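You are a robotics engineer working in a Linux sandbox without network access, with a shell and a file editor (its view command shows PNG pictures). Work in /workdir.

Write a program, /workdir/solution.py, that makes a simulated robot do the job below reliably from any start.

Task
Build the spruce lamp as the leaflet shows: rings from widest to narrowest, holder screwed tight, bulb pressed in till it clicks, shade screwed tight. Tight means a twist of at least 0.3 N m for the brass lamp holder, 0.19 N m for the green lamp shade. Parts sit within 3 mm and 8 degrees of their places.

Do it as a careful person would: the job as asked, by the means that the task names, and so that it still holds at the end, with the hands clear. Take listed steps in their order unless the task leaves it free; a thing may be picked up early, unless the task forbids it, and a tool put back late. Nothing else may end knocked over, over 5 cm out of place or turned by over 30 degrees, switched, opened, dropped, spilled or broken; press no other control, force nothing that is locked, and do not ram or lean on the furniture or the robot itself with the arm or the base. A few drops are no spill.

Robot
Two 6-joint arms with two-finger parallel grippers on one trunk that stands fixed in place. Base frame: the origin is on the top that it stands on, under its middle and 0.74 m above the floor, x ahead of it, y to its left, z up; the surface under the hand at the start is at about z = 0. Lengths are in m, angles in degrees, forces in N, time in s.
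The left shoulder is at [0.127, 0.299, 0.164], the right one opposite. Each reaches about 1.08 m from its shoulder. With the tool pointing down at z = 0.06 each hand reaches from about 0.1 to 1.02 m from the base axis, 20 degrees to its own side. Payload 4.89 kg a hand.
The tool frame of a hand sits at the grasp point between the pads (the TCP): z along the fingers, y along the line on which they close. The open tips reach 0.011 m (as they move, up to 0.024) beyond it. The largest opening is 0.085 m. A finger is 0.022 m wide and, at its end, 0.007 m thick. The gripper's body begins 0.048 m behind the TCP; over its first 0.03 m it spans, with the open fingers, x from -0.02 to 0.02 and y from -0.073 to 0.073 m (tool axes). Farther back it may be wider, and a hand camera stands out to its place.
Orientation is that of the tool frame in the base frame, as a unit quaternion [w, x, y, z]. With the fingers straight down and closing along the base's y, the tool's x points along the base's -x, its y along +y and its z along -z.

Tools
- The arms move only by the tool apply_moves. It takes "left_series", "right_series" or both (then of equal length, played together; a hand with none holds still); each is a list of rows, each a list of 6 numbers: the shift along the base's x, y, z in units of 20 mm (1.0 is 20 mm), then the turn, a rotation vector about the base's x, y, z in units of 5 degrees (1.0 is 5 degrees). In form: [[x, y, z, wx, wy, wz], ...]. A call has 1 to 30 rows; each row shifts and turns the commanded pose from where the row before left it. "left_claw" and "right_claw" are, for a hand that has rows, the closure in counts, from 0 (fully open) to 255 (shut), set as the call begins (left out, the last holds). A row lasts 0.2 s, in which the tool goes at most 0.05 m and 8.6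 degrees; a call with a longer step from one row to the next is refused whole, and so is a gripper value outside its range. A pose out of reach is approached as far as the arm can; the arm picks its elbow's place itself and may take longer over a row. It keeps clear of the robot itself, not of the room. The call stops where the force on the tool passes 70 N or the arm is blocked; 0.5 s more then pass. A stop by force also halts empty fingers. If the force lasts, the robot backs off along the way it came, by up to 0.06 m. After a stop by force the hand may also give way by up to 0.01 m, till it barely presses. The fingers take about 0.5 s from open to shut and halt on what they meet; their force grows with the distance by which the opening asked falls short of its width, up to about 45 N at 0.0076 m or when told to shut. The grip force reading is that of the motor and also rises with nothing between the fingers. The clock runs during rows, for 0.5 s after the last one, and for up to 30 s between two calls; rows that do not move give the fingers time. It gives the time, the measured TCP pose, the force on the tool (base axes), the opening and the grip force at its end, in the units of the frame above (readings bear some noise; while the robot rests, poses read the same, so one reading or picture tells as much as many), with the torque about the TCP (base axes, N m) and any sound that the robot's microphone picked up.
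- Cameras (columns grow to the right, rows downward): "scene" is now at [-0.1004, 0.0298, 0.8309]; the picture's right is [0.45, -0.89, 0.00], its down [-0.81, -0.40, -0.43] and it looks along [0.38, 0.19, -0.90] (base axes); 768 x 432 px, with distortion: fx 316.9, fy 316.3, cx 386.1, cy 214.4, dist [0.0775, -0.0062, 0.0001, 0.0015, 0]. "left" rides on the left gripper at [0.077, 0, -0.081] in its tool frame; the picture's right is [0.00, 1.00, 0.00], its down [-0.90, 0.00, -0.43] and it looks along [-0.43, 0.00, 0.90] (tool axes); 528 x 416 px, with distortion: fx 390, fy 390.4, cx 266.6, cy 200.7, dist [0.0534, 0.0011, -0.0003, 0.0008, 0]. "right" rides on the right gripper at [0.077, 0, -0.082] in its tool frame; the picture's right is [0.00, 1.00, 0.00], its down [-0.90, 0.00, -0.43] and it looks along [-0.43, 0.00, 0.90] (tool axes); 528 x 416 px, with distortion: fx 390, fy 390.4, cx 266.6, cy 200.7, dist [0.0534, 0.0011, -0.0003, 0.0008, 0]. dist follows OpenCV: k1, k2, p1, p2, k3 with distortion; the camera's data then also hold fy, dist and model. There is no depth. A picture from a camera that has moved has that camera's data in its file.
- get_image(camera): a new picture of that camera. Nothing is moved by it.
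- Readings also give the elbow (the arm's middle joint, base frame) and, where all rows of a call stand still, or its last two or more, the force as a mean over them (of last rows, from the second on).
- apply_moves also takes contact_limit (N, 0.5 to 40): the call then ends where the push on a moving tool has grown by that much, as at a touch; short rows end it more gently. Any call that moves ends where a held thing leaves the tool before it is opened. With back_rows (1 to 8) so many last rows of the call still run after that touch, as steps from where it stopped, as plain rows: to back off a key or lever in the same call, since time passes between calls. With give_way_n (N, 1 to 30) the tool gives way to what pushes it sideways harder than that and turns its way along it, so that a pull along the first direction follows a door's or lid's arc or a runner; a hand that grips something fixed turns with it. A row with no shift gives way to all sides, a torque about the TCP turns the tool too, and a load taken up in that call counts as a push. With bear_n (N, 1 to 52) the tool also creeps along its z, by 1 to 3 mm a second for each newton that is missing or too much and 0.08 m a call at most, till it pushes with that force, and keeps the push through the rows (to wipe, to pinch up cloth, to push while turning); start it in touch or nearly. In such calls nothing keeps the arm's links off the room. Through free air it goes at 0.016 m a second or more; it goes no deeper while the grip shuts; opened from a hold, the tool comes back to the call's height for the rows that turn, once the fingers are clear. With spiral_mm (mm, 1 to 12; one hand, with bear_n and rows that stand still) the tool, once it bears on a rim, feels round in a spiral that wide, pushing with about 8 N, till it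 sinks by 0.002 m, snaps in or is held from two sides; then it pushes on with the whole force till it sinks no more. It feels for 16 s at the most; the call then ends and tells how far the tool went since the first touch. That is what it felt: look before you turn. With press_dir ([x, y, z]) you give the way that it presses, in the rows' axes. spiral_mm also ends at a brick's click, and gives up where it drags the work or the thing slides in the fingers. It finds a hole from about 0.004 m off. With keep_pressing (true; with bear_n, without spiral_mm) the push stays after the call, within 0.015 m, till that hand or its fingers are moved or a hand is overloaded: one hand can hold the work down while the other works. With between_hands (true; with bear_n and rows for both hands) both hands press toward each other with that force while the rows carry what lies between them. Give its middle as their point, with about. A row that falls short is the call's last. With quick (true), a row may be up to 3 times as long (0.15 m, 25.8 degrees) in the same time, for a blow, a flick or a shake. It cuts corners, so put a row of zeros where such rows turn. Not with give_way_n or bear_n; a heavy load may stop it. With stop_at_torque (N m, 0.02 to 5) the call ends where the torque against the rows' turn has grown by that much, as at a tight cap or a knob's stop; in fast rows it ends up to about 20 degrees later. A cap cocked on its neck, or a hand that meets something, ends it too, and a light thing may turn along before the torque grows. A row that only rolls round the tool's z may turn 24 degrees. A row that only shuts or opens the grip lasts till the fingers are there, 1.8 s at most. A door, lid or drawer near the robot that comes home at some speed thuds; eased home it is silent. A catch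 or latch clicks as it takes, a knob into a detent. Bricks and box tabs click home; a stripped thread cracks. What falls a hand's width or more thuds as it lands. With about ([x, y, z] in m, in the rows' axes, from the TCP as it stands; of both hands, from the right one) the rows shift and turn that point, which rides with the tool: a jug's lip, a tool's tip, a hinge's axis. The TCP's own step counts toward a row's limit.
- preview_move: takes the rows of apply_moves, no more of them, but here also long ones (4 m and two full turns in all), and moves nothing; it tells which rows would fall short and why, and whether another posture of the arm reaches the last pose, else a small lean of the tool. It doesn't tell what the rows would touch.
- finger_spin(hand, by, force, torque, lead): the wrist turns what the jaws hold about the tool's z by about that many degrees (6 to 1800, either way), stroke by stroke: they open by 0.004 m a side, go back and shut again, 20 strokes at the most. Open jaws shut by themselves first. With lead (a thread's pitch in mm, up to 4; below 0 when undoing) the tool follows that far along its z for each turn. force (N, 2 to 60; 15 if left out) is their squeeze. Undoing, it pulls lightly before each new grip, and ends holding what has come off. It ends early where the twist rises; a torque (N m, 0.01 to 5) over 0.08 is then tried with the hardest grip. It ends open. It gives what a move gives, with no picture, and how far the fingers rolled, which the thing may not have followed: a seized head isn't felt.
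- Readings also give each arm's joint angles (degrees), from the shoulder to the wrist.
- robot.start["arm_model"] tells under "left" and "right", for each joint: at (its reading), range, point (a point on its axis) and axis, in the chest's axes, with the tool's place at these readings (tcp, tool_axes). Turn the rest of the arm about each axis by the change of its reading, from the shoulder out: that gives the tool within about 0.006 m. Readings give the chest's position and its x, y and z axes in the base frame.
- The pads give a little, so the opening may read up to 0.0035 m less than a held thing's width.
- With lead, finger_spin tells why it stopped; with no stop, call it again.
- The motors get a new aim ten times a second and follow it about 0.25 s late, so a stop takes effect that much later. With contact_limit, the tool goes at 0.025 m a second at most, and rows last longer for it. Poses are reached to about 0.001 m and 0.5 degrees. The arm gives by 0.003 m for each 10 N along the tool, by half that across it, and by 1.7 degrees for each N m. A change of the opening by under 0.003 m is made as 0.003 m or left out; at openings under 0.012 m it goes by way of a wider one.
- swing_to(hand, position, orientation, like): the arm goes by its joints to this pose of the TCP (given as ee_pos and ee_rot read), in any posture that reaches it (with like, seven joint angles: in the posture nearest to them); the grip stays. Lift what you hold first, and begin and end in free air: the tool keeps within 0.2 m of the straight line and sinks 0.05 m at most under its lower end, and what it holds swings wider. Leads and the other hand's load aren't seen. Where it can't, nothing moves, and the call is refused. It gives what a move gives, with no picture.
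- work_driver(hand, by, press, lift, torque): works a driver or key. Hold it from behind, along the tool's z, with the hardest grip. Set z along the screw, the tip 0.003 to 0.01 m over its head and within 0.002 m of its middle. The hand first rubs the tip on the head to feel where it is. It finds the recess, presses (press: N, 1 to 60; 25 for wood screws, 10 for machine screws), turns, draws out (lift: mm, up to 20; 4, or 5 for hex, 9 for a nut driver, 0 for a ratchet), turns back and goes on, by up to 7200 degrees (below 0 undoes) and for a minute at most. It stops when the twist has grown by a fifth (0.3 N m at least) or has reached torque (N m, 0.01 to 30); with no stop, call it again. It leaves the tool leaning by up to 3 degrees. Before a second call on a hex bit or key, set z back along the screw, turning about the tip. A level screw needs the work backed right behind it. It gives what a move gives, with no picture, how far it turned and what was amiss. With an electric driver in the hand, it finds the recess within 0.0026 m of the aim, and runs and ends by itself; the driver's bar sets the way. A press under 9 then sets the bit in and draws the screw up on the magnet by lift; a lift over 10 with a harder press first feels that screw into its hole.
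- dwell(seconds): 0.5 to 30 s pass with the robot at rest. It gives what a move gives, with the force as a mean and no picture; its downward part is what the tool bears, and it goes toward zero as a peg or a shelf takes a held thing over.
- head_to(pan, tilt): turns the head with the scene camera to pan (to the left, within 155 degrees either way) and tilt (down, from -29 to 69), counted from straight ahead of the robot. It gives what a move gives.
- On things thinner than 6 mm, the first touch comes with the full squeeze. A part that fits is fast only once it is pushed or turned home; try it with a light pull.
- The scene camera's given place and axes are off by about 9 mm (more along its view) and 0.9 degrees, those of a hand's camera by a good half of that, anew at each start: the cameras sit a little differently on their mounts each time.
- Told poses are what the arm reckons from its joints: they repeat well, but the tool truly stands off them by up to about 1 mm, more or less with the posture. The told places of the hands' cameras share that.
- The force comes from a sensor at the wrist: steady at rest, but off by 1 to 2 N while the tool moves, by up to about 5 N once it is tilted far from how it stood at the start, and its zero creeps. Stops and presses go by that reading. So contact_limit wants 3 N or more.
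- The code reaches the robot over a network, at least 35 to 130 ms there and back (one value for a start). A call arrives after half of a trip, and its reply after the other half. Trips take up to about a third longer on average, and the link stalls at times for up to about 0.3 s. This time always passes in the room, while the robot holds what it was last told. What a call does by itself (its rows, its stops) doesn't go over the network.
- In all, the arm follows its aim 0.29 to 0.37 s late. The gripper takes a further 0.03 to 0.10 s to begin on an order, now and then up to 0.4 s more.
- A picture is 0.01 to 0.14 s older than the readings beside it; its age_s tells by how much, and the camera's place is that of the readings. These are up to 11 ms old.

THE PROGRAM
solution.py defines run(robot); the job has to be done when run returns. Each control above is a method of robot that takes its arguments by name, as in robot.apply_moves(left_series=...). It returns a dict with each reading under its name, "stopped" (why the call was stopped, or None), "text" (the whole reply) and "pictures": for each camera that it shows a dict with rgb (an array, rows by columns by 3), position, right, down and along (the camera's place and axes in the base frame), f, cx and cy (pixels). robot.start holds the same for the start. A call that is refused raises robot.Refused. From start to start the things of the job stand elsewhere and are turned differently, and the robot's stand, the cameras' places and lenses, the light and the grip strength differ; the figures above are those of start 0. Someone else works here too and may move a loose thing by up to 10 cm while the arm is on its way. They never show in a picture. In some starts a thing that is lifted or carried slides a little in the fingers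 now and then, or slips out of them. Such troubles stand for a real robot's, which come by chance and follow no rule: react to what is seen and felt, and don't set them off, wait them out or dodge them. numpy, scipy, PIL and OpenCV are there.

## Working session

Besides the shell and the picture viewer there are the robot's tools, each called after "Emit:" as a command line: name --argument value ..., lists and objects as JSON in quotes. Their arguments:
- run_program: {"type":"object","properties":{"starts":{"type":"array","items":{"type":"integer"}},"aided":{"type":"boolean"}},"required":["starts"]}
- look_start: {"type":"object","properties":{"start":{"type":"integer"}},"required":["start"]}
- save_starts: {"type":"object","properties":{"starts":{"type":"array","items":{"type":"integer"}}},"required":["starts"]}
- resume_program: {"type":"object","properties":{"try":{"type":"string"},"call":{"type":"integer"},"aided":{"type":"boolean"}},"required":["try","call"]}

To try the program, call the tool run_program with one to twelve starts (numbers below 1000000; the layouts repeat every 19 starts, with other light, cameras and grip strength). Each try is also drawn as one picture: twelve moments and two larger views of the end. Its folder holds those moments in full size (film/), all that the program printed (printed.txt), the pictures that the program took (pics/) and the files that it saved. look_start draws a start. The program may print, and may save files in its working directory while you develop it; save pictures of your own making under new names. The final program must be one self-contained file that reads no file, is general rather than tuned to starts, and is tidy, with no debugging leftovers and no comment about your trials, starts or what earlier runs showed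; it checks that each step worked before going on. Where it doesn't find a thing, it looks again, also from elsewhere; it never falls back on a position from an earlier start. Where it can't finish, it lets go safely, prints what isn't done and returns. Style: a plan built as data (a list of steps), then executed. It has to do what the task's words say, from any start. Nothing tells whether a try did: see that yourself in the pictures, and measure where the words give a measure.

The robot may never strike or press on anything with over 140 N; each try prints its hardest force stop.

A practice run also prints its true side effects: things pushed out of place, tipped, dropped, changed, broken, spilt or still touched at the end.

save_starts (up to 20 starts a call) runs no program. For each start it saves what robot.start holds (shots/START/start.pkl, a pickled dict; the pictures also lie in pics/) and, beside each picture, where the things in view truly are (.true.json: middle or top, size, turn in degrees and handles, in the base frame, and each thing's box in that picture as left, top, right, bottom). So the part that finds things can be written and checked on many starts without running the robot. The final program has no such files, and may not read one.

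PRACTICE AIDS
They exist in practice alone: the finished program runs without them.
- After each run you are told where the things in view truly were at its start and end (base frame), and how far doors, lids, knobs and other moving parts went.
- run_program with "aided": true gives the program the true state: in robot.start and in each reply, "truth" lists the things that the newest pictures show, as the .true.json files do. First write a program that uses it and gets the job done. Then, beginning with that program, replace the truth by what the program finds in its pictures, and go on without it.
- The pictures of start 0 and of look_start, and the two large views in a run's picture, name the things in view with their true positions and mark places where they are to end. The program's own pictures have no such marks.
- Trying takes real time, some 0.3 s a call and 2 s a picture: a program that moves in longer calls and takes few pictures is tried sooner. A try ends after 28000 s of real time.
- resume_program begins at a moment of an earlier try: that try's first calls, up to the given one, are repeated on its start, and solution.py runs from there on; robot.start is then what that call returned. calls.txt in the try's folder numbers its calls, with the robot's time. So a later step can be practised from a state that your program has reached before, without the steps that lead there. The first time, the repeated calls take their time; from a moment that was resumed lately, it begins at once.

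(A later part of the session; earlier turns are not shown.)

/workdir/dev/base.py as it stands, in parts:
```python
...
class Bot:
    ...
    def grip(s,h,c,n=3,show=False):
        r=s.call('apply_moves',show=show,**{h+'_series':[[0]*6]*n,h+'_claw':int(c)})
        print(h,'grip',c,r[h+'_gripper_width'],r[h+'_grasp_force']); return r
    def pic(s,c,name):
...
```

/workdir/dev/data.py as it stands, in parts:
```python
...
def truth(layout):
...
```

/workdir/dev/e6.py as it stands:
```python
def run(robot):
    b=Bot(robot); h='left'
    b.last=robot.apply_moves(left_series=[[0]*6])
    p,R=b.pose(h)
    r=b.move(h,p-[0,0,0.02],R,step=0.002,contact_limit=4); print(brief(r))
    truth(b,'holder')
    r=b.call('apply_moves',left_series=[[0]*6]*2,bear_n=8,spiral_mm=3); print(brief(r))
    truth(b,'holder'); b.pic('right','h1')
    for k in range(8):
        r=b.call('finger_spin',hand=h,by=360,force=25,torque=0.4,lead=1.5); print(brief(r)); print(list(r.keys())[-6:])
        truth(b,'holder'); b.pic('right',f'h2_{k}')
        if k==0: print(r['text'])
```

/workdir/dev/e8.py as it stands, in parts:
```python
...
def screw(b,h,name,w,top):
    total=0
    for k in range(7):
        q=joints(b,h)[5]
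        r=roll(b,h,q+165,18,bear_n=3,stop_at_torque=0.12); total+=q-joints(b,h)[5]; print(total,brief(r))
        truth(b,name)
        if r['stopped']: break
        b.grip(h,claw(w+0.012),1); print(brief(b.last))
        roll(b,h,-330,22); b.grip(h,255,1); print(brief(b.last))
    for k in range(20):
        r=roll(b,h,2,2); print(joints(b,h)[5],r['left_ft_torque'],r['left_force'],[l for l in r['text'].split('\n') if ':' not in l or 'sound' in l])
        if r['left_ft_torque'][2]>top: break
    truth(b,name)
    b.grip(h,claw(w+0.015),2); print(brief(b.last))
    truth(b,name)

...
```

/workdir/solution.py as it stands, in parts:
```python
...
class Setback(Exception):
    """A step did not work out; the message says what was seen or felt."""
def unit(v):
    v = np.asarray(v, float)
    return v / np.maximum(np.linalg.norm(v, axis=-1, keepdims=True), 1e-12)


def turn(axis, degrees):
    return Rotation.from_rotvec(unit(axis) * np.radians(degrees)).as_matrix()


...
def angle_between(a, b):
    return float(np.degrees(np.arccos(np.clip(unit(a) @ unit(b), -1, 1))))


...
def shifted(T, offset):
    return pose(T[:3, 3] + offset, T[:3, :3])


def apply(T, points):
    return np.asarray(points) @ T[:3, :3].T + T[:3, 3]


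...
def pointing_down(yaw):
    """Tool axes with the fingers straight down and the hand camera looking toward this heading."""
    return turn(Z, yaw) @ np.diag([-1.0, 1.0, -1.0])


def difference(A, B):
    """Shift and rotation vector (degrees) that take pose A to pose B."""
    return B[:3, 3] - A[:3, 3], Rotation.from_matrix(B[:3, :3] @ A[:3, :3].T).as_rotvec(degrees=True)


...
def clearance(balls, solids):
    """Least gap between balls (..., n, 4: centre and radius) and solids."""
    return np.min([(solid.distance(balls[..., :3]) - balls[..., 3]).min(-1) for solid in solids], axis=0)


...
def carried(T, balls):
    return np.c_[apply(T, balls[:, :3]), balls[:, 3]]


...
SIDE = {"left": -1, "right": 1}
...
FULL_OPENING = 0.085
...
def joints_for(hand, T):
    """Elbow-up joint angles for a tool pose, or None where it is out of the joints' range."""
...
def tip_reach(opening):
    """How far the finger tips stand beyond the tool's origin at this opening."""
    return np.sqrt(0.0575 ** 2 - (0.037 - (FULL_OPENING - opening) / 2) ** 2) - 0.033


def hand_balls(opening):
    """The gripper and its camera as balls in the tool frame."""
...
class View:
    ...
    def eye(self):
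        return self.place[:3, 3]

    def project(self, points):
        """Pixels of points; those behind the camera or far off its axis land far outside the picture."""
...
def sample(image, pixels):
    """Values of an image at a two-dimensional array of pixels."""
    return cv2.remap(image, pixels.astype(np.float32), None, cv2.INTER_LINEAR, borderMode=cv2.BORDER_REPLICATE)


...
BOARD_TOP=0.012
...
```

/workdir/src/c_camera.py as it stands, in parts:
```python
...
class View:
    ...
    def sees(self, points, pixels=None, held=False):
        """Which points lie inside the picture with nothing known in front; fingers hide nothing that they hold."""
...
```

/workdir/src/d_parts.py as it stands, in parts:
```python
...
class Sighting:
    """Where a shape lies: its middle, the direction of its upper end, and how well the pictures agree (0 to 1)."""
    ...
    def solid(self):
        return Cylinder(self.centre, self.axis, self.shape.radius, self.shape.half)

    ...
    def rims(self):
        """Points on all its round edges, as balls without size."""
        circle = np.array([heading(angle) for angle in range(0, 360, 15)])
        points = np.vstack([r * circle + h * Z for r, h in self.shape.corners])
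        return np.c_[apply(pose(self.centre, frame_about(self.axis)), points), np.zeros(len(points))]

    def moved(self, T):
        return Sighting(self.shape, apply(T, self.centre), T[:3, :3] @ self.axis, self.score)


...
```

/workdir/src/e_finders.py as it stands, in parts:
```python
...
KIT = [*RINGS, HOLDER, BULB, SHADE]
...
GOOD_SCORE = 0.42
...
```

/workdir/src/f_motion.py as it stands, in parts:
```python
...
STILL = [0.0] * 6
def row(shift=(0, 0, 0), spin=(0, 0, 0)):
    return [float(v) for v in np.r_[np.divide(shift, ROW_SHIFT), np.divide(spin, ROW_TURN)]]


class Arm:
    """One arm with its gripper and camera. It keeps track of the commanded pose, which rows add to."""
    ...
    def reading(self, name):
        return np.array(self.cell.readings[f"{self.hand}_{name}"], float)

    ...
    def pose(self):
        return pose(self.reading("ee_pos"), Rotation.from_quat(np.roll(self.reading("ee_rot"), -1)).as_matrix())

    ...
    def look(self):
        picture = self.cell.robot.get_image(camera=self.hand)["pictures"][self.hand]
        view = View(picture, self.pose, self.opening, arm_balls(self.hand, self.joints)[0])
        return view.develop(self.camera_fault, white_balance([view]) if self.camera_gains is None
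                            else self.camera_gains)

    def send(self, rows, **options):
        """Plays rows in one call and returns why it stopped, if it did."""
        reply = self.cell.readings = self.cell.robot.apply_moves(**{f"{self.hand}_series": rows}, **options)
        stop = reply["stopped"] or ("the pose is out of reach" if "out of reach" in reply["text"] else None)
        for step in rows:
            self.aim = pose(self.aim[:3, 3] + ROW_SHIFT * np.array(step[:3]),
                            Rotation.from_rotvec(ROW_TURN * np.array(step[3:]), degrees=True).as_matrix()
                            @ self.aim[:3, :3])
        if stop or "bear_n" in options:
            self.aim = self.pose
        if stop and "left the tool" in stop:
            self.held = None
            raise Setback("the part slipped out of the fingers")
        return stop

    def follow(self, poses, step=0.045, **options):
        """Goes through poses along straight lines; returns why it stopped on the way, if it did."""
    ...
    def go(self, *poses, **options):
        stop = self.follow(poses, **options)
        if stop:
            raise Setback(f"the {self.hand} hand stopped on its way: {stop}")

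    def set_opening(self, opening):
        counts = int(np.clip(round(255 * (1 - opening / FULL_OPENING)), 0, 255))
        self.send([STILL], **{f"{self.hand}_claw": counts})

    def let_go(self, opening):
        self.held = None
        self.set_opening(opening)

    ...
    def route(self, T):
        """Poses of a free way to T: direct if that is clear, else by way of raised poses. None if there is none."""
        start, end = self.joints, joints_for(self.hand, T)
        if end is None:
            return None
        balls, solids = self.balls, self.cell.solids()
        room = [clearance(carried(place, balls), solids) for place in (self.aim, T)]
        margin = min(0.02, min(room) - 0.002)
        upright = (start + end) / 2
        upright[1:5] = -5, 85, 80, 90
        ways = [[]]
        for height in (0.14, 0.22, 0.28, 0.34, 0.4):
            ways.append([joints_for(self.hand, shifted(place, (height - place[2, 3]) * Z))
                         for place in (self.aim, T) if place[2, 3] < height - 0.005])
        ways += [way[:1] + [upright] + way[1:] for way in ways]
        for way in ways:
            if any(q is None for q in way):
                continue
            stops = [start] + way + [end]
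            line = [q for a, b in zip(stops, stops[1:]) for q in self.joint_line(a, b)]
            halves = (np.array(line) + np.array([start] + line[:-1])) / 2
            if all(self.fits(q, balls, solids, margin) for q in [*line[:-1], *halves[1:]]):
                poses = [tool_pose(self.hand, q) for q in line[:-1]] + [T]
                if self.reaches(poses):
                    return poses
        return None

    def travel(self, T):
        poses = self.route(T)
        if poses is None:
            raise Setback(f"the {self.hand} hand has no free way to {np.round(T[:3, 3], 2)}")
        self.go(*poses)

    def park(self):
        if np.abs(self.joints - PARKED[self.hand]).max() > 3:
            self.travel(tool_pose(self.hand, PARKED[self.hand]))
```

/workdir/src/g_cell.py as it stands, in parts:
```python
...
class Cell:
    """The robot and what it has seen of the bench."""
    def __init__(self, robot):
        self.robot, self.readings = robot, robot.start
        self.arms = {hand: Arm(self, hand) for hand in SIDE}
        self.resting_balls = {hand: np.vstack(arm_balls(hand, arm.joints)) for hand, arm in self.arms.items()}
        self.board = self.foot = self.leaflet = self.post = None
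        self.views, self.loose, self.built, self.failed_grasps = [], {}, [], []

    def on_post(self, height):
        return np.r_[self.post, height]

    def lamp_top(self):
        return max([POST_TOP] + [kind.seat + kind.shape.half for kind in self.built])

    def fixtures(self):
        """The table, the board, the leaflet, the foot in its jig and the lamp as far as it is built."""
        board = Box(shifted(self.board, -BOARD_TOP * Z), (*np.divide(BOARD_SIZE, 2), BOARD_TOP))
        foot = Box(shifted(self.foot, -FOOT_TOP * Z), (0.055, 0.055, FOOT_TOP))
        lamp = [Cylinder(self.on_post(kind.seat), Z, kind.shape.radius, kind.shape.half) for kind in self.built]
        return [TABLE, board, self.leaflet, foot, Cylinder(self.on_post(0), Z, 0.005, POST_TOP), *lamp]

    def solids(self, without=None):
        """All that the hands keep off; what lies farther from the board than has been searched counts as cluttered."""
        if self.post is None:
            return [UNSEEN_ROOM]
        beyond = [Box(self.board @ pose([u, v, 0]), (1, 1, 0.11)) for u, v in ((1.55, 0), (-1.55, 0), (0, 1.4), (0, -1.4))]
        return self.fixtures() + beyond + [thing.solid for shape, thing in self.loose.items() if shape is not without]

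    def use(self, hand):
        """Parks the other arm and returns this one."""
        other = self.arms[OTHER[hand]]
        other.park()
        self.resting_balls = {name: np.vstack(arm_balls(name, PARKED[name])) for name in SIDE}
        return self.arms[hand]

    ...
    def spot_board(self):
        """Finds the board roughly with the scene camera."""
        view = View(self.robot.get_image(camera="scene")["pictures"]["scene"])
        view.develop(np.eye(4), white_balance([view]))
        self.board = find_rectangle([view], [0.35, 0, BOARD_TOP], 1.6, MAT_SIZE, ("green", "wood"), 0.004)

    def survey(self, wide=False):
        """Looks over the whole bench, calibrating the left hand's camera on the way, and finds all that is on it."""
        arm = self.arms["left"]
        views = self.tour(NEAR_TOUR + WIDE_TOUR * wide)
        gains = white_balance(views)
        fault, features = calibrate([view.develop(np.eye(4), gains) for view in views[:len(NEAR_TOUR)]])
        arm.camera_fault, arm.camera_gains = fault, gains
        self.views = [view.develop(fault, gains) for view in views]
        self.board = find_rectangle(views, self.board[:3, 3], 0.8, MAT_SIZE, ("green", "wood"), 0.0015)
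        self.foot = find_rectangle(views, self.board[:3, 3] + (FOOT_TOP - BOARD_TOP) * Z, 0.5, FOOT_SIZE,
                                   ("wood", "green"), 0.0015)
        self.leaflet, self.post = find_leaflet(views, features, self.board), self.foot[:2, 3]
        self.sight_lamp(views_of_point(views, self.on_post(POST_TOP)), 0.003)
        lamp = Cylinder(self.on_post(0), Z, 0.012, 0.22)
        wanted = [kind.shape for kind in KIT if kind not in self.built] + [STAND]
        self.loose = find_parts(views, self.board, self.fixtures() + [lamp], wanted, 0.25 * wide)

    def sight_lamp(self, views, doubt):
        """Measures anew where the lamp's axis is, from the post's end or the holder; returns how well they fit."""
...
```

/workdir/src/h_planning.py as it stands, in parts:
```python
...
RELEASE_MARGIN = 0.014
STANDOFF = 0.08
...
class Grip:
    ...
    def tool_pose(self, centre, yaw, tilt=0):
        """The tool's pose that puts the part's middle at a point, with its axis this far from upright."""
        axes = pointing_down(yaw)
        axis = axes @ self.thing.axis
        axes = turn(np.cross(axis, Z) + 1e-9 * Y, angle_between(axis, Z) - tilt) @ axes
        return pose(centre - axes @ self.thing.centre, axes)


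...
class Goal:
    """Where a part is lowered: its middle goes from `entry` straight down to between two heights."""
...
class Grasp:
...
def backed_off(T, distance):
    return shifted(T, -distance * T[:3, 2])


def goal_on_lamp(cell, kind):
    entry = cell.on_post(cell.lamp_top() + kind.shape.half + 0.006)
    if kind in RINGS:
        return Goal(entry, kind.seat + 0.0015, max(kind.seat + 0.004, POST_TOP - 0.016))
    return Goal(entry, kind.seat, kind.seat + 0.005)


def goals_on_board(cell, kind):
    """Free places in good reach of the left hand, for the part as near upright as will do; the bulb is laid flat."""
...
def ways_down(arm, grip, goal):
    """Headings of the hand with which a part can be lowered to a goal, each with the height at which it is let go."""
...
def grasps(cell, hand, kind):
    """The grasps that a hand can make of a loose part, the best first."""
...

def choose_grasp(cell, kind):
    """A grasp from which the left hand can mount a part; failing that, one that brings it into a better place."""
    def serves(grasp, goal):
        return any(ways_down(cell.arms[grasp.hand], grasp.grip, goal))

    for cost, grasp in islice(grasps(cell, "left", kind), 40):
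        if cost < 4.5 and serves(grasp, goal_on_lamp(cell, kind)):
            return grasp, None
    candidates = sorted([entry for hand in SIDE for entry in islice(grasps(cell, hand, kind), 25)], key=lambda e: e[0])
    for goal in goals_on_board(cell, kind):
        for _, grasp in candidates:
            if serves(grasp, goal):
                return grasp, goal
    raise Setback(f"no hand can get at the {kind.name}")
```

```bash
cd /workdir; python - <<'E'
p='src/h_planning.py'; s=open(p).read()
a=s.index('def choose_grasp')
s=s[:a]+'''def serves(cell, grasp, goal):
    return any(ways_down(cell.arms[grasp.hand], grasp.grip, goal))


def grasp_for_mounting(cell, kind):
    """A grasp from which the left hand can put a part on the lamp, or None."""
    good = (grasp for cost, grasp in islice(grasps(cell, "left", kind), 40) if cost < 4.5)
    return next((grasp for grasp in good if serves(cell, grasp, goal_on_lamp(cell, kind))), None)


def grasp_for_moving(cell, kind):
    """A grasp with which either hand can bring a part into a better place or turn it over."""
    ranked = sorted([(cost + 0.5 * (hand == "right"), grasp) for hand in SIDE
                     for cost, grasp in islice(grasps(cell, hand, kind), 25)], key=lambda entry: entry[0])
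    for goal in goals_on_board(cell, kind):
        for _, grasp in ranked:
            if serves(cell, grasp, goal):
                return grasp
    raise Setback(f"no hand can get at the {kind.name}")


'''
s=s.replace('''    return Goal(entry, kind.seat, kind.seat + 0.005)''','''    return Goal(entry, kind.seat + (0.001 if kind is BULB else 0.003), kind.seat + 0.005)''')
open(p,'w').write(s)
p='src/f_motion.py'; s=open(p).read()
s=s.replace('''        room = [clearance(carried(place, balls), solids) for place in (self.aim, T)]
        margin = min(0.02, min(room) - 0.002)
''','''        ends = [(place[:3, 3], clearance(carried(place, balls), solids) - 0.002) for place in (self.aim, T)]

        def margin(joints):
            point = tool_pose(self.hand, joints)[:3, 3]
            return min([0.02] + [room + 0.1 * np.linalg.norm(point - end) for end, room in ends])

''').replace('self.fits(q, balls, solids, margin) for q','self.fits(q, balls, solids, margin(q)) for q')
s=s.replace('''        stop = reply["stopped"] or''','''        self.cell.sounds += str(reply.get("heard") or "")
        stop = reply["stopped"] or''')
open(p,'w').write(s)
p='src/g_cell.py'; s=open(p).read()
s=s.replace('''        self.views, self.loose, self.built, self.failed_grasps = [], {}, [], []
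''','''        self.views, self.loose, self.built, self.failed_grasps = [], {}, [], []
        self.sounds = ""
''')
open(p,'w').write(s)
p='src/e_finders.py'; s=open(p).read()
s+='''

def stack_top(view, post):
    """The height at which the brass post goes into the topmost white ring; that of the foot if there is none."""
    heights = np.arange(FOOT_TOP - 0.01, POST_TOP - 0.002, 0.0005)
    front = np.r_[post + 0.0052 * unit(view.eye[:2] - post), 0] + heights[:, None] * Z
    white = sample(view.colours["white"], view.project(front)[None])[0]
    drop = np.convolve(white, np.r_[-np.ones(12), np.ones(12)] / 12, "valid")
    return heights[drop.argmax() + 12] if drop.max() > 0.5 else FOOT_TOP


'''
open(p,'w').write(s)
E
cat > src/i_skills.py <<'E'
# ----------------------------------------------------------------------------- handling the parts

TOUCH = 6.0
DOWNWARD = [0, 0, -1]


def check_loose_parts(cell, view, kind):
    """Makes sure that the parts in a picture still lie where they were found; the one to take must be among them."""
    for shape, thing in cell.loose.items():
        if shape is kind.shape or view.sees(thing.rims[:, :3]).all() and np.linalg.norm(thing.centre - view.eye) < 0.25:
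            again = fit(thing, [view], shift=0.002, tilt=5)
            hidden = shape is not kind.shape and any(solid.distance(np.linspace(view.eye, thing.centre, 40)[:-1]).min()
                                                     < shape.radius for solid in cell.solids(shape)[2:])
            if not hidden and (again.score < 0.3 or np.linalg.norm(again.centre - thing.centre) > 0.005):
                raise Setback("a part is no longer where it was seen")


def measure_grip(arm, view):
    """Finds the held part in a picture and notes how it sits in the fingers."""
    believed = arm.held.thing.moved(view.tool)
    y, reaches = view.tool[:3, 1], (0.005, 0.003, 0.002, 0.0015, 0.001, 0.001)
    trials = [Sighting(believed.shape, believed.centre - slide * Z, turn(y, swing) @ believed.axis)
              for slide in (0, 0.006) for swing in (0, 15, -15)]
    fits = [fit(trial, [view], reaches, shift=0.004, tilt=20, held=True) for trial in trials]
    best = max(fits, key=lambda thing: thing.score + 0.03 * (thing is fits[0]))
    if best.score < GOOD_SCORE - 0.1:
        raise Setback(f"the {arm.held.kind.name} is not seen in the fingers")
    arm.held.thing = best.moved(np.linalg.inv(view.tool))


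def pick(cell, grasp):
    """Takes a loose part and lifts it; returns the arm that holds it."""
    arm, kind = cell.use(grasp.hand), grasp.grip.kind
    cell.failed_grasps.append(grasp.place)
    arm.set_opening(grasp.opening)
    arm.travel(backed_off(grasp.place, STANDOFF))
    if grasp.hand == "left":
        check_loose_parts(cell, arm.look(), kind)
    arm.go(grasp.place, step=0.005, contact_limit=TOUCH)
    arm.set_opening(0)
    if abs(arm.opening - (grasp.grip.width - 0.0012)) > 0.003:
        raise Setback(f"the fingers closed to {arm.opening:.4f} m, which is not the {kind.name}'s width")
    arm.held = grasp.grip
    del cell.loose[kind.shape]
    arm.go(shifted(grasp.place, 0.06 * Z), step=0.015)
    if grasp.hand == "left":
        measure_grip(arm, arm.look())
    cell.failed_grasps.clear()
    return arm


def release(arm):
    arm.let_go(arm.held.width + RELEASE_MARGIN)
    arm.go(backed_off(arm.aim, 0.06), step=0.015)


def set_down(arm):
    """Puts the held part on a free place of the board."""
    for goal in goals_on_board(arm.cell, arm.held.kind):
        for yaw, height in ways_down(arm, arm.held, goal):
            entry = arm.held.tool_pose(goal.entry, yaw, goal.tilt)
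            poses = arm.route(entry)
            if poses:
                arm.go(*poses)
                arm.follow([shifted(entry, (height - 0.001 - goal.entry[2]) * Z)], step=0.003, contact_limit=TOUCH)
                return release(arm)
    raise Setback(f"there is no place to put the {arm.held.kind.name} down")


def sweep_clear(cell, thing):
    """Rolls a low part away from the board's edge between the open fingers."""
    arm, opening = cell.use("left"), 2 * thing.shape.radius + 0.016
    away = unit(np.cross(thing.axis, Z))
    away *= np.sign(np.subtract(*cell.fixtures()[1].distance(thing.centre + 0.005 * np.array([away, -away]))))
    arm.set_opening(opening)
    for y in (away, -away):
        start = pose(np.r_[thing.centre[:2], BOARD_TOP + 0.002 + tip_reach(opening)], np.c_[np.cross(y, -Z), y, -Z])
        end = shifted(start, 0.022 * away)
        if all(arm.fits(joints_for("left", T), arm.balls, cell.solids(thing.shape), 0.001) for T in (start, end)):
            arm.travel(backed_off(start, STANDOFF))
            arm.go(start, end, shifted(end, -0.004 * away), step=0.004, contact_limit=TOUCH)
            arm.go(backed_off(arm.aim, STANDOFF))
            return True
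    return False


def fetch(cell, kind):
    """Gets a part into the left hand, fit for mounting; one that lies awkwardly is first moved or turned over."""
    for _ in range(4):
        if kind.shape not in cell.loose:
            cell.survey(wide=True)
        if kind.shape not in cell.loose:
            raise Setback(f"the {kind.name} is not found")
        thing, grasp = cell.loose[kind.shape], grasp_for_mounting(cell, kind)
        if grasp:
            return pick(cell, grasp)
        by_edge = kind is BULB and thing.centre[2] < BOARD_TOP and clearance(thing.rims, cell.fixtures()[1:2]) < 0.016
        if not (by_edge and sweep_clear(cell, thing)):
            set_down(pick(cell, grasp_for_moving(cell, kind)))
        cell.survey()
    raise Setback(f"the {kind.name} does not come to lie well")


def look_past_part(arm, axes):
    """Takes a picture that shows both the held part and the top of the lamp."""
    cell = arm.cell
    for distance in (0.13, 0.16, 0.2, 0.25):
        in_sight = np.array([0.077, 0, -0.08]) + distance * turn(Y, -13) @ Z
        T = pose(cell.on_post(min(cell.lamp_top(), HOLDER.seat + HOLDER.shape.half)) - axes @ in_sight, axes)
        poses = arm.fits(joints_for(arm.hand, T), arm.balls, cell.solids(), 0.012) and arm.route(T)
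        if poses:
            arm.go(*poses)
            view = arm.look()
            if cell.sight_lamp([view], 0.001) < GOOD_SCORE - 0.1:
                raise Setback("the top of the lamp is not where it was")
            return measure_grip(arm, view)


def lower_onto_lamp(arm):
    """Lines the held part up over the lamp and lowers it as far as it goes by itself or the hand has room."""
    cell, grip = arm.cell, arm.held
    goal = goal_on_lamp(cell, grip.kind)

    def plan():
        for yaw, height in ways_down(arm, grip, goal):
            return grip.tool_pose(cell.on_post(goal.entry[2]), yaw), height
        raise Setback(f"the {grip.kind.name} sits too awkwardly in the fingers")

    def height_now():
        return apply(arm.pose, grip.thing.centre)[2]

    look_past_part(arm, plan()[0][:3, :3])
    arm.travel(shifted(plan()[0], 0.02 * Z))
    measure_grip(arm, arm.look())
    entry, height = plan()
    arm.travel(shifted(entry, 0.01 * Z)) if np.linalg.norm(difference(arm.aim, entry)[1]) > 20 else None
    arm.go(entry, step=0.01)
    way = goal.entry[2] - height
    steps = [shifted(entry, -depth * Z) for depth in [*np.arange(0.002, min(way, 0.013), 0.002), way]]
    if arm.follow(steps, step=0.004, contact_limit=TOUCH) and height_now() > goal.highest + 0.002:
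        arm.send([STILL] * 2, bear_n=8, spiral_mm=4, press_dir=DOWNWARD)
    if height_now() > goal.highest + 0.002:
        raise Setback(f"the {grip.kind.name} catches {height_now() - goal.highest:.3f} m short of its place")


def press_till_click(arm):
    """Pushes down in small steps till the click is heard, and takes the push off again."""
    start, rest = arm.aim, arm.reading("force")[2]
    for _ in range(20):
        if clicked(arm.cell) or arm.reading("force")[2] - rest > 46:
            break
        arm.send([row(-0.001 * Z), STILL])
    arm.go(start)


def clicked(cell):
    return "snap" in cell.sounds or "click" in cell.sounds


def look_down_on_lamp(cell):
    """Brings the left hand, pointing down, over the lamp and takes a picture."""
    arm = cell.use("left")
    places = [pose(cell.on_post(cell.lamp_top() + 0.07), pointing_down(yaw)) for yaw in range(0, 360, 15)]
    for T in sorted(places, key=lambda T: np.linalg.norm(difference(arm.aim, T)[1])):
        joints = joints_for("left", T)
        if arm.fits(joints, arm.balls, cell.solids(), 0.01) and abs(joints[5] - arm.joints[5]) < 200:
            arm.travel(T)
            return arm.look()
    raise Setback("the hand cannot get over the lamp")


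def sight_on_lamp(cell, kind, view):
    """Where a part sits on the lamp, or None if it is not seen there."""
    trials = [Sighting(kind.shape, cell.on_post(kind.seat + rise), Z) for rise in (0, 0.0045)]
    thing = max([fit(trial, [view], shift=(0.001, 0.001, 0.004), tilt=5, axes=np.eye(3)) for trial in trials],
                key=lambda thing: thing.score)
    return thing if thing.score > GOOD_SCORE and abs(thing.centre[2] - kind.seat - 0.002) < 0.006 else None


def is_on_lamp(cell, kind):
    """Looks whether a part sits on the lamp, and keeps the list of built parts up to date."""
    if kind not in cell.built:
        cell.built.append(kind)
    view = look_down_on_lamp(cell)
    if kind in RINGS:
        there = abs(stack_top(view, cell.post) - kind.seat - kind.shape.half) < 0.004
    else:
        there = sight_on_lamp(cell, kind, view) is not None
    if not there:
        cell.built.remove(kind)
    return there


# ----------------------------------------------------------------------------- the steps


def get_ready(cell):
    """Raises both hands, then finds the board and everything on it."""
    for arm in cell.arms.values():
        arm.go(shifted(arm.aim, max(0.35 - arm.aim[2, 3], 0) * Z))
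    cell.spot_board()
    cell.survey()


def put_on(cell, kind):
    """Puts a part on the lamp; the bulb is pushed home before it is let go."""
    if kind.shape not in cell.loose and is_on_lamp(cell, kind):
        return
    arm = fetch(cell, kind)
    cell.sounds = ""
    lower_onto_lamp(arm)
    if kind is BULB:
        press_till_click(arm)
    release(arm)
    if not is_on_lamp(cell, kind):
        raise Setback(f"the {kind.name} is not seen in its place")


def press_home(cell):
    """Presses the bulb with the finger tips, unless it has clicked already."""
    if not clicked(cell):
        arm = cell.arms["left"]
        look_down_on_lamp(cell)
        arm.set_opening(0)
        touching = pose(cell.on_post(cell.lamp_top() + tip_reach(0)), arm.aim[:3, :3])
        arm.follow([touching], step=0.003, contact_limit=TOUCH)
        press_till_click(arm)
        arm.go(backed_off(arm.aim, 0.05))
    if not clicked(cell):
        raise Setback("the bulb does not click")


def free_rolls(arm, T, opening):
    """The widest range of the wrist's last joint, from its greater end, in which the hand is free at a pose."""
    joints, rolls = joints_for(arm.hand, T), np.arange(165, -166, -15)
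    free = [arm.fits(np.r_[joints[:5], roll], hand_balls(opening), arm.cell.solids(), -0.002) for roll in rolls]
    runs = ndimage.label(free)[0]
    rolls = rolls[runs == np.bincount(runs, free).argmax()]
    if not any(free) or len(rolls) < 4:
        raise Setback("the hand has no room to turn over the lamp")
    return rolls[0], rolls[-1]


def roll_rows(degrees, pace):
    count = int(abs(degrees) / pace) + 1
    return [row(spin=degrees / count * Z)] * count


def twist_on_hand(arm):
    """The torque against screwing in, as a mean of a few readings."""
    readings = [arm.reading("ft_torque")[2]]
    for _ in range(3):
        arm.send([STILL])
        readings.append(arm.reading("ft_torque")[2])
    return np.mean(readings)


def screw_tight(cell, kind, twist):
    """Screws a part down in strokes of the wrist, and then in small steps to well above the twist asked."""
    arm, opening = cell.arms["left"], kind.width + RELEASE_MARGIN
    cell.use("left").set_opening(opening)
    thing = sight_on_lamp(cell, kind, look_down_on_lamp(cell))
    if thing is None:
        raise Setback(f"the {kind.name} is not seen on the lamp")
    height = thing.centre[2] + kind.band[0] + 0.002 + tip_reach(kind.width) + 0.006 * (kind is SHADE)
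    first, last = free_rolls(arm, pose(cell.on_post(height), arm.aim[:3, :3]), opening)
    slack, tight = twist_on_hand(arm), False
    for _ in range(int(2200 / (first - last)) + 2):
        arm.send(roll_rows(first - arm.joints[5], 22) + [STILL])
        level = pointing_down(np.degrees(np.arctan2(-arm.aim[1, 0], -arm.aim[0, 0])))
        arm.go(pose(cell.on_post(height), level), step=0.005, contact_limit=TOUCH)
        arm.set_opening(0)
        if abs(arm.opening - kind.width) > 0.003:
            raise Setback(f"the fingers closed to {arm.opening:.4f} m, which is not the {kind.name}'s width")
        while not tight and arm.joints[5] > last + 8:
            if arm.reading("ft_torque")[2] - slack < 0.1:
                arm.send(roll_rows(last - arm.joints[5], 18), bear_n=3, stop_at_torque=0.12)
            for _ in range(6 if arm.joints[5] > last + 8 else 0):
                arm.send([row(spin=-2 * Z)])
                tight = arm.reading("ft_torque")[2] - slack > 1.5 * twist and twist_on_hand(arm) - slack > 1.5 * twist
                if tight or arm.joints[5] < last:
                    break
        height = arm.pose[2, 3]
        arm.set_opening(opening)
        if tight:
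            break
    thing = sight_on_lamp(cell, kind, look_down_on_lamp(cell))
    if not tight or thing is None or thing.centre[2] > kind.seat + 0.003:
        raise Setback(f"the {kind.name} is not screwed down")


def stand_clear(cell):
    for arm in cell.arms.values():
        arm.park()


def make_safe(cell):
    """Puts down what is held, opens the fingers and lifts both hands clear."""
    for arm in cell.arms.values():
        if not arm.held and arm.opening < FULL_OPENING - 0.015:
            arm.set_opening(arm.opening + 0.012 * (arm.reading("grasp_force") > 5))
        if arm.pose[2, 3] < 0.25:
            arm.follow([shifted(arm.aim, (0.26 - arm.aim[2, 3]) * Z)], step=0.02)
        if arm.held:
            set_down(arm)


E
cat > src/j_plan.py <<'E'
# ----------------------------------------------------------------------------- the plan

ATTEMPTS = 6
PLAN = [
    ("find the parts", get_ready),
    *[(f"put {ring.name} on the post", put_on, ring) for ring in RINGS],
    ("put the holder on the post", put_on, HOLDER),
    ("screw the holder tight", screw_tight, HOLDER, 0.3),
    ("put the bulb in the holder", put_on, BULB),
    ("press the bulb in till it clicks", press_home),
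    ("put the shade on the holder", put_on, SHADE),
    ("screw the shade tight", screw_tight, SHADE, 0.19),
    ("take the hands away", stand_clear),
]


def carry_out(cell, name, action, *arguments):
    """Does one step. After a setback it makes things safe, looks over the bench again and tries anew."""
    for attempt in range(ATTEMPTS):
        try:
            if attempt:
                make_safe(cell)
            if attempt and cell.post is not None:
                cell.survey()
            action(cell, *arguments)
            return True
        except (Setback, cell.robot.Refused) as trouble:
            print(f"{name}: {trouble}")
    return False


def run(robot):
    cell = Cell(robot)
    for number, step in enumerate(PLAN):
        if not carry_out(cell, *step):
            print("Not done:", "; ".join(name for name, *_ in PLAN[number:]))
            try:
                make_safe(cell)
                stand_clear(cell)
            except (Setback, robot.Refused) as trouble:
                print(f"while clearing the hands: {trouble}")
            return
    print("The lamp is built.")
E
cat > dev/hooks.py <<'E'


# ---- dev hooks
import sys, pickle, time, functools
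_LOG = open('log.txt', 'w', buffering=1); _C = []; _VIEWS = []
np.set_printoptions(suppress=True, precision=1, linewidth=200)
def _log(*a):
    print(f"{_C[0].readings.get('clock', 0):6.1f}", *a, file=_LOG)
_print = print
def print(*a, **k):
    _print(*a, **k)
    if 'file' not in k: _log('PRINT', *a)
_init = Cell.__init__
def _cinit(self, robot):
    _C.append(self); self.truth = {}; _init(self, robot)
    get = robot.get_image
    class Proxy:
        def __getattr__(s, n): return getattr(robot, n)
        def get_image(s, camera):
            r = get(camera=camera); self.now = {}
            for t in r.get('truth') or []:
                if 'size' in t:
                    n = t['name']; k = min(RINGS, key=lambda k: abs(k.width - t['size'][0])) if 'ring' in n else {'holder': HOLDER, 'bulb': BULB, 'shade': SHADE, 'foot': 'foot'}.get(n.split()[-1])
                    self.truth[k] = self.now[k] = t
            self.picture = r['pictures'][camera]
            return r
    self.robot = Proxy()
Cell.__init__ = _cinit
def _err(k, thing):
    t = _C[0].truth.get(k)
    return f"tilt {angle_between(thing.axis, Z):.1f} score {thing.score:.2f}" + (f" err {(thing.centre - t['centre']) * 1000} true tilt {t['tilt']}" if t else f" at {thing.centre * 1000}")
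_look = Arm.look
def _alook(self):
    v = _look(self); c = _C[0]; h = self.held
    _VIEWS.append(dict(by=sys._getframe(1).f_code.co_name, pic={k: a for k, a in c.picture.items() if k != 'rgb'}, tool=v.tool, opening=v.opening, blockers=v.blockers, fault=self.camera_fault, gains=self.camera_gains,
                       post=c.post, built=[k.name for k in c.built], held=h and (h.kind.name, h.thing.centre, h.thing.axis), truth={getattr(k, 'name', k): t for k, t in c.now.items()},
                       board=c.board, foot=c.foot, leaflet=c.leaflet and (c.leaflet.place, c.leaflet.half), loose={k.name: (c.loose[k.shape].centre, c.loose[k.shape].axis) for k in KIT if k.shape in c.loose}, clock=c.readings.get('clock')))
    pickle.dump(_VIEWS, open('views.pkl', 'wb')); v.number = len(_VIEWS) - 1
    return v
Arm.look = _alook
def _after(owner, name, report):
    f = getattr(owner, name) if owner else globals()[name]
    @functools.wraps(f)
    def g(*a, **k):
        r = f(*a, **k); s = report(r, *a, **k)
        if s: _log(name, s)
        return r
    setattr(owner, name, g) if owner else globals().__setitem__(name, g)
def _post(c): return f"post {(c.post - c.truth['foot']['centre'][:2]) * 1000 if 'foot' in c.truth else c.post * 1000}"
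_after(Cell, 'survey', lambda r, c, **k: f"#{len(_VIEWS) - 1} fault {c.arms['left'].camera_fault[:3, 3] * 1000} " + ''.join(f"\n         {k.name} {_err(k, c.loose[k.shape]) if k.shape in c.loose else 'MISSING'}" for k in KIT if k not in c.built))
_after(Cell, 'sight_lamp', lambda r, c, *a: f"#{len(_VIEWS) - 1} {r:.2f} {_post(c)}")
_after(None, 'measure_grip', lambda r, arm, v: f"#{v.number} {arm.held.kind.name} in hand {arm.held.thing.centre * 1000} {np.degrees(arm.held.thing.axis[:2])} " + _err(arm.held.kind, arm.held.thing.moved(v.tool)))
_after(None, 'stack_top', lambda r, v, p: f"#{v.number} {r:.4f}")
_after(None, 'sight_on_lamp', lambda r, c, k, v: f"#{v.number} {k.name} " + (f"z {r.centre[2]:.4f} " + _err(k, r) if r else 'NONE'))
_after(None, 'twist_on_hand', lambda r, arm: f"{r:.3f} roll {arm.joints[5]:.0f} z {arm.pose[2, 3]:.4f}")
def _grasp(g, *a): return f"{g.hand} {g.grip.kind.name} lean {angle_between(g.place[:3, 2], -Z):.0f} in hand {g.grip.thing.centre * 1000} {np.degrees(g.grip.thing.axis[:2])} spare {(g.opening - g.grip.width) * 1000:.0f}" if g else 'none'
_after(None, 'grasp_for_mounting', _grasp); _after(None, 'grasp_for_moving', _grasp)
_after(None, 'lower_onto_lamp', lambda r, arm: f"z {apply(arm.pose, arm.held.thing.centre)[2]:.4f} F {arm.reading('force')}")
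def _sent(r, arm, rows, **k):
    h = arm.cell.readings.get('heard')
    if r or h or 'spiral_mm' in k or 'bear_n' in k or 255 in k.values():
        return f"{sys._getframe(2).f_code.co_name} {list(k)} {str(r or '')[:60]} {h or ''} p {arm.pose[:3, 3] * 1000} roll {arm.joints[5]:.0f} F {arm.reading('force')} Tz {arm.reading('ft_torque')[2]} w {arm.opening}" + (' | ' + ' '.join(l for l in arm.cell.readings['text'].split('\n') if len(l) > 70) if 'spiral_mm' in k else '')
_after(Arm, 'send', _sent)
E
cat > build.sh <<'E'
#!/bin/sh
cat /workdir/src/*.py > /workdir/solution.py
[ "$1" = dev ] && cat /workdir/dev/hooks.py >> /workdir/solution.py
python -m pyflakes /workdir/solution.py 2>/dev/null; python -c "import ast;ast.parse(open('/workdir/solution.py').read())"; wc -l /workdir/solution.py
E
chmod +x build.sh; ./build.sh dev; ls runs/013_start7/pics | head -4
```

```text
1599 /workdir/solution.py
000_left.json
000_left.png
000_right.json
000_right.png
```

Emit:
run_program --starts '[6]' --aided true

```text
start 6: the program ran to its end; ended at 501 s after 360 calls; force stops 0; side effects: none; picture: runs/014_start6/film.png
truly, at the start (base frame, m): porcelain scale ring middle [0.491, 0.28, 0.02], turned 73.0 degrees; porcelain scale ring middle [0.028, 0.102, 0.02], turned -161.0 degrees; porcelain scale ring middle [0.441, 0.479, 0.02], turned -129.0 degrees; porcelain scale ring middle [0.545, 0.346, 0.02], turned 30.0 degrees; porcelain scale ring middle [0.398, 0.32, 0.02], turned 32.0 degrees; porcelain scale ring middle [0.392, 0.408, 0.02], turned 84.0 degrees; brass lamp holder middle [0.373, 0.136, 0.023], turned -66.0 degrees; yellow push-in bulb middle [0.205, 0.093, 0.021], turned 74.0 degrees; green lamp shade middle [0.31, 0.092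, 0.042], turned -123.0 degrees; lamp leaflet middle [0.475, 0.023, 0.133], turned -132.0 degrees; lamp work board middle [0.29, 0.25, 0.01], turned -133.0 degrees; lamp foot middle [0.268, 0.271, 0.078], turned -133.0 degrees
truly, at the end (base frame, m): porcelain scale ring middle [0.268, 0.271, 0.042], turned 67.0 degrees; porcelain scale ring middle [0.268, 0.271, 0.058], turned -98.0 degrees; porcelain scale ring middle [0.268, 0.271, 0.074], turned -166.0 degrees; porcelain scale ring middle [0.268, 0.271, 0.09], turned 16.0 degrees; porcelain scale ring middle [0.268, 0.271, 0.106], turned 19.0 degrees; brass lamp holder middle [0.268, 0.271, 0.144], turned -78.0 degrees; yellow push-in bulb middle [0.268, 0.271, 0.17], turned -18.0 degrees; green lamp shade middle [0.268, 0.271, 0.173], turned -89.0 degrees
The lamp is built.
```

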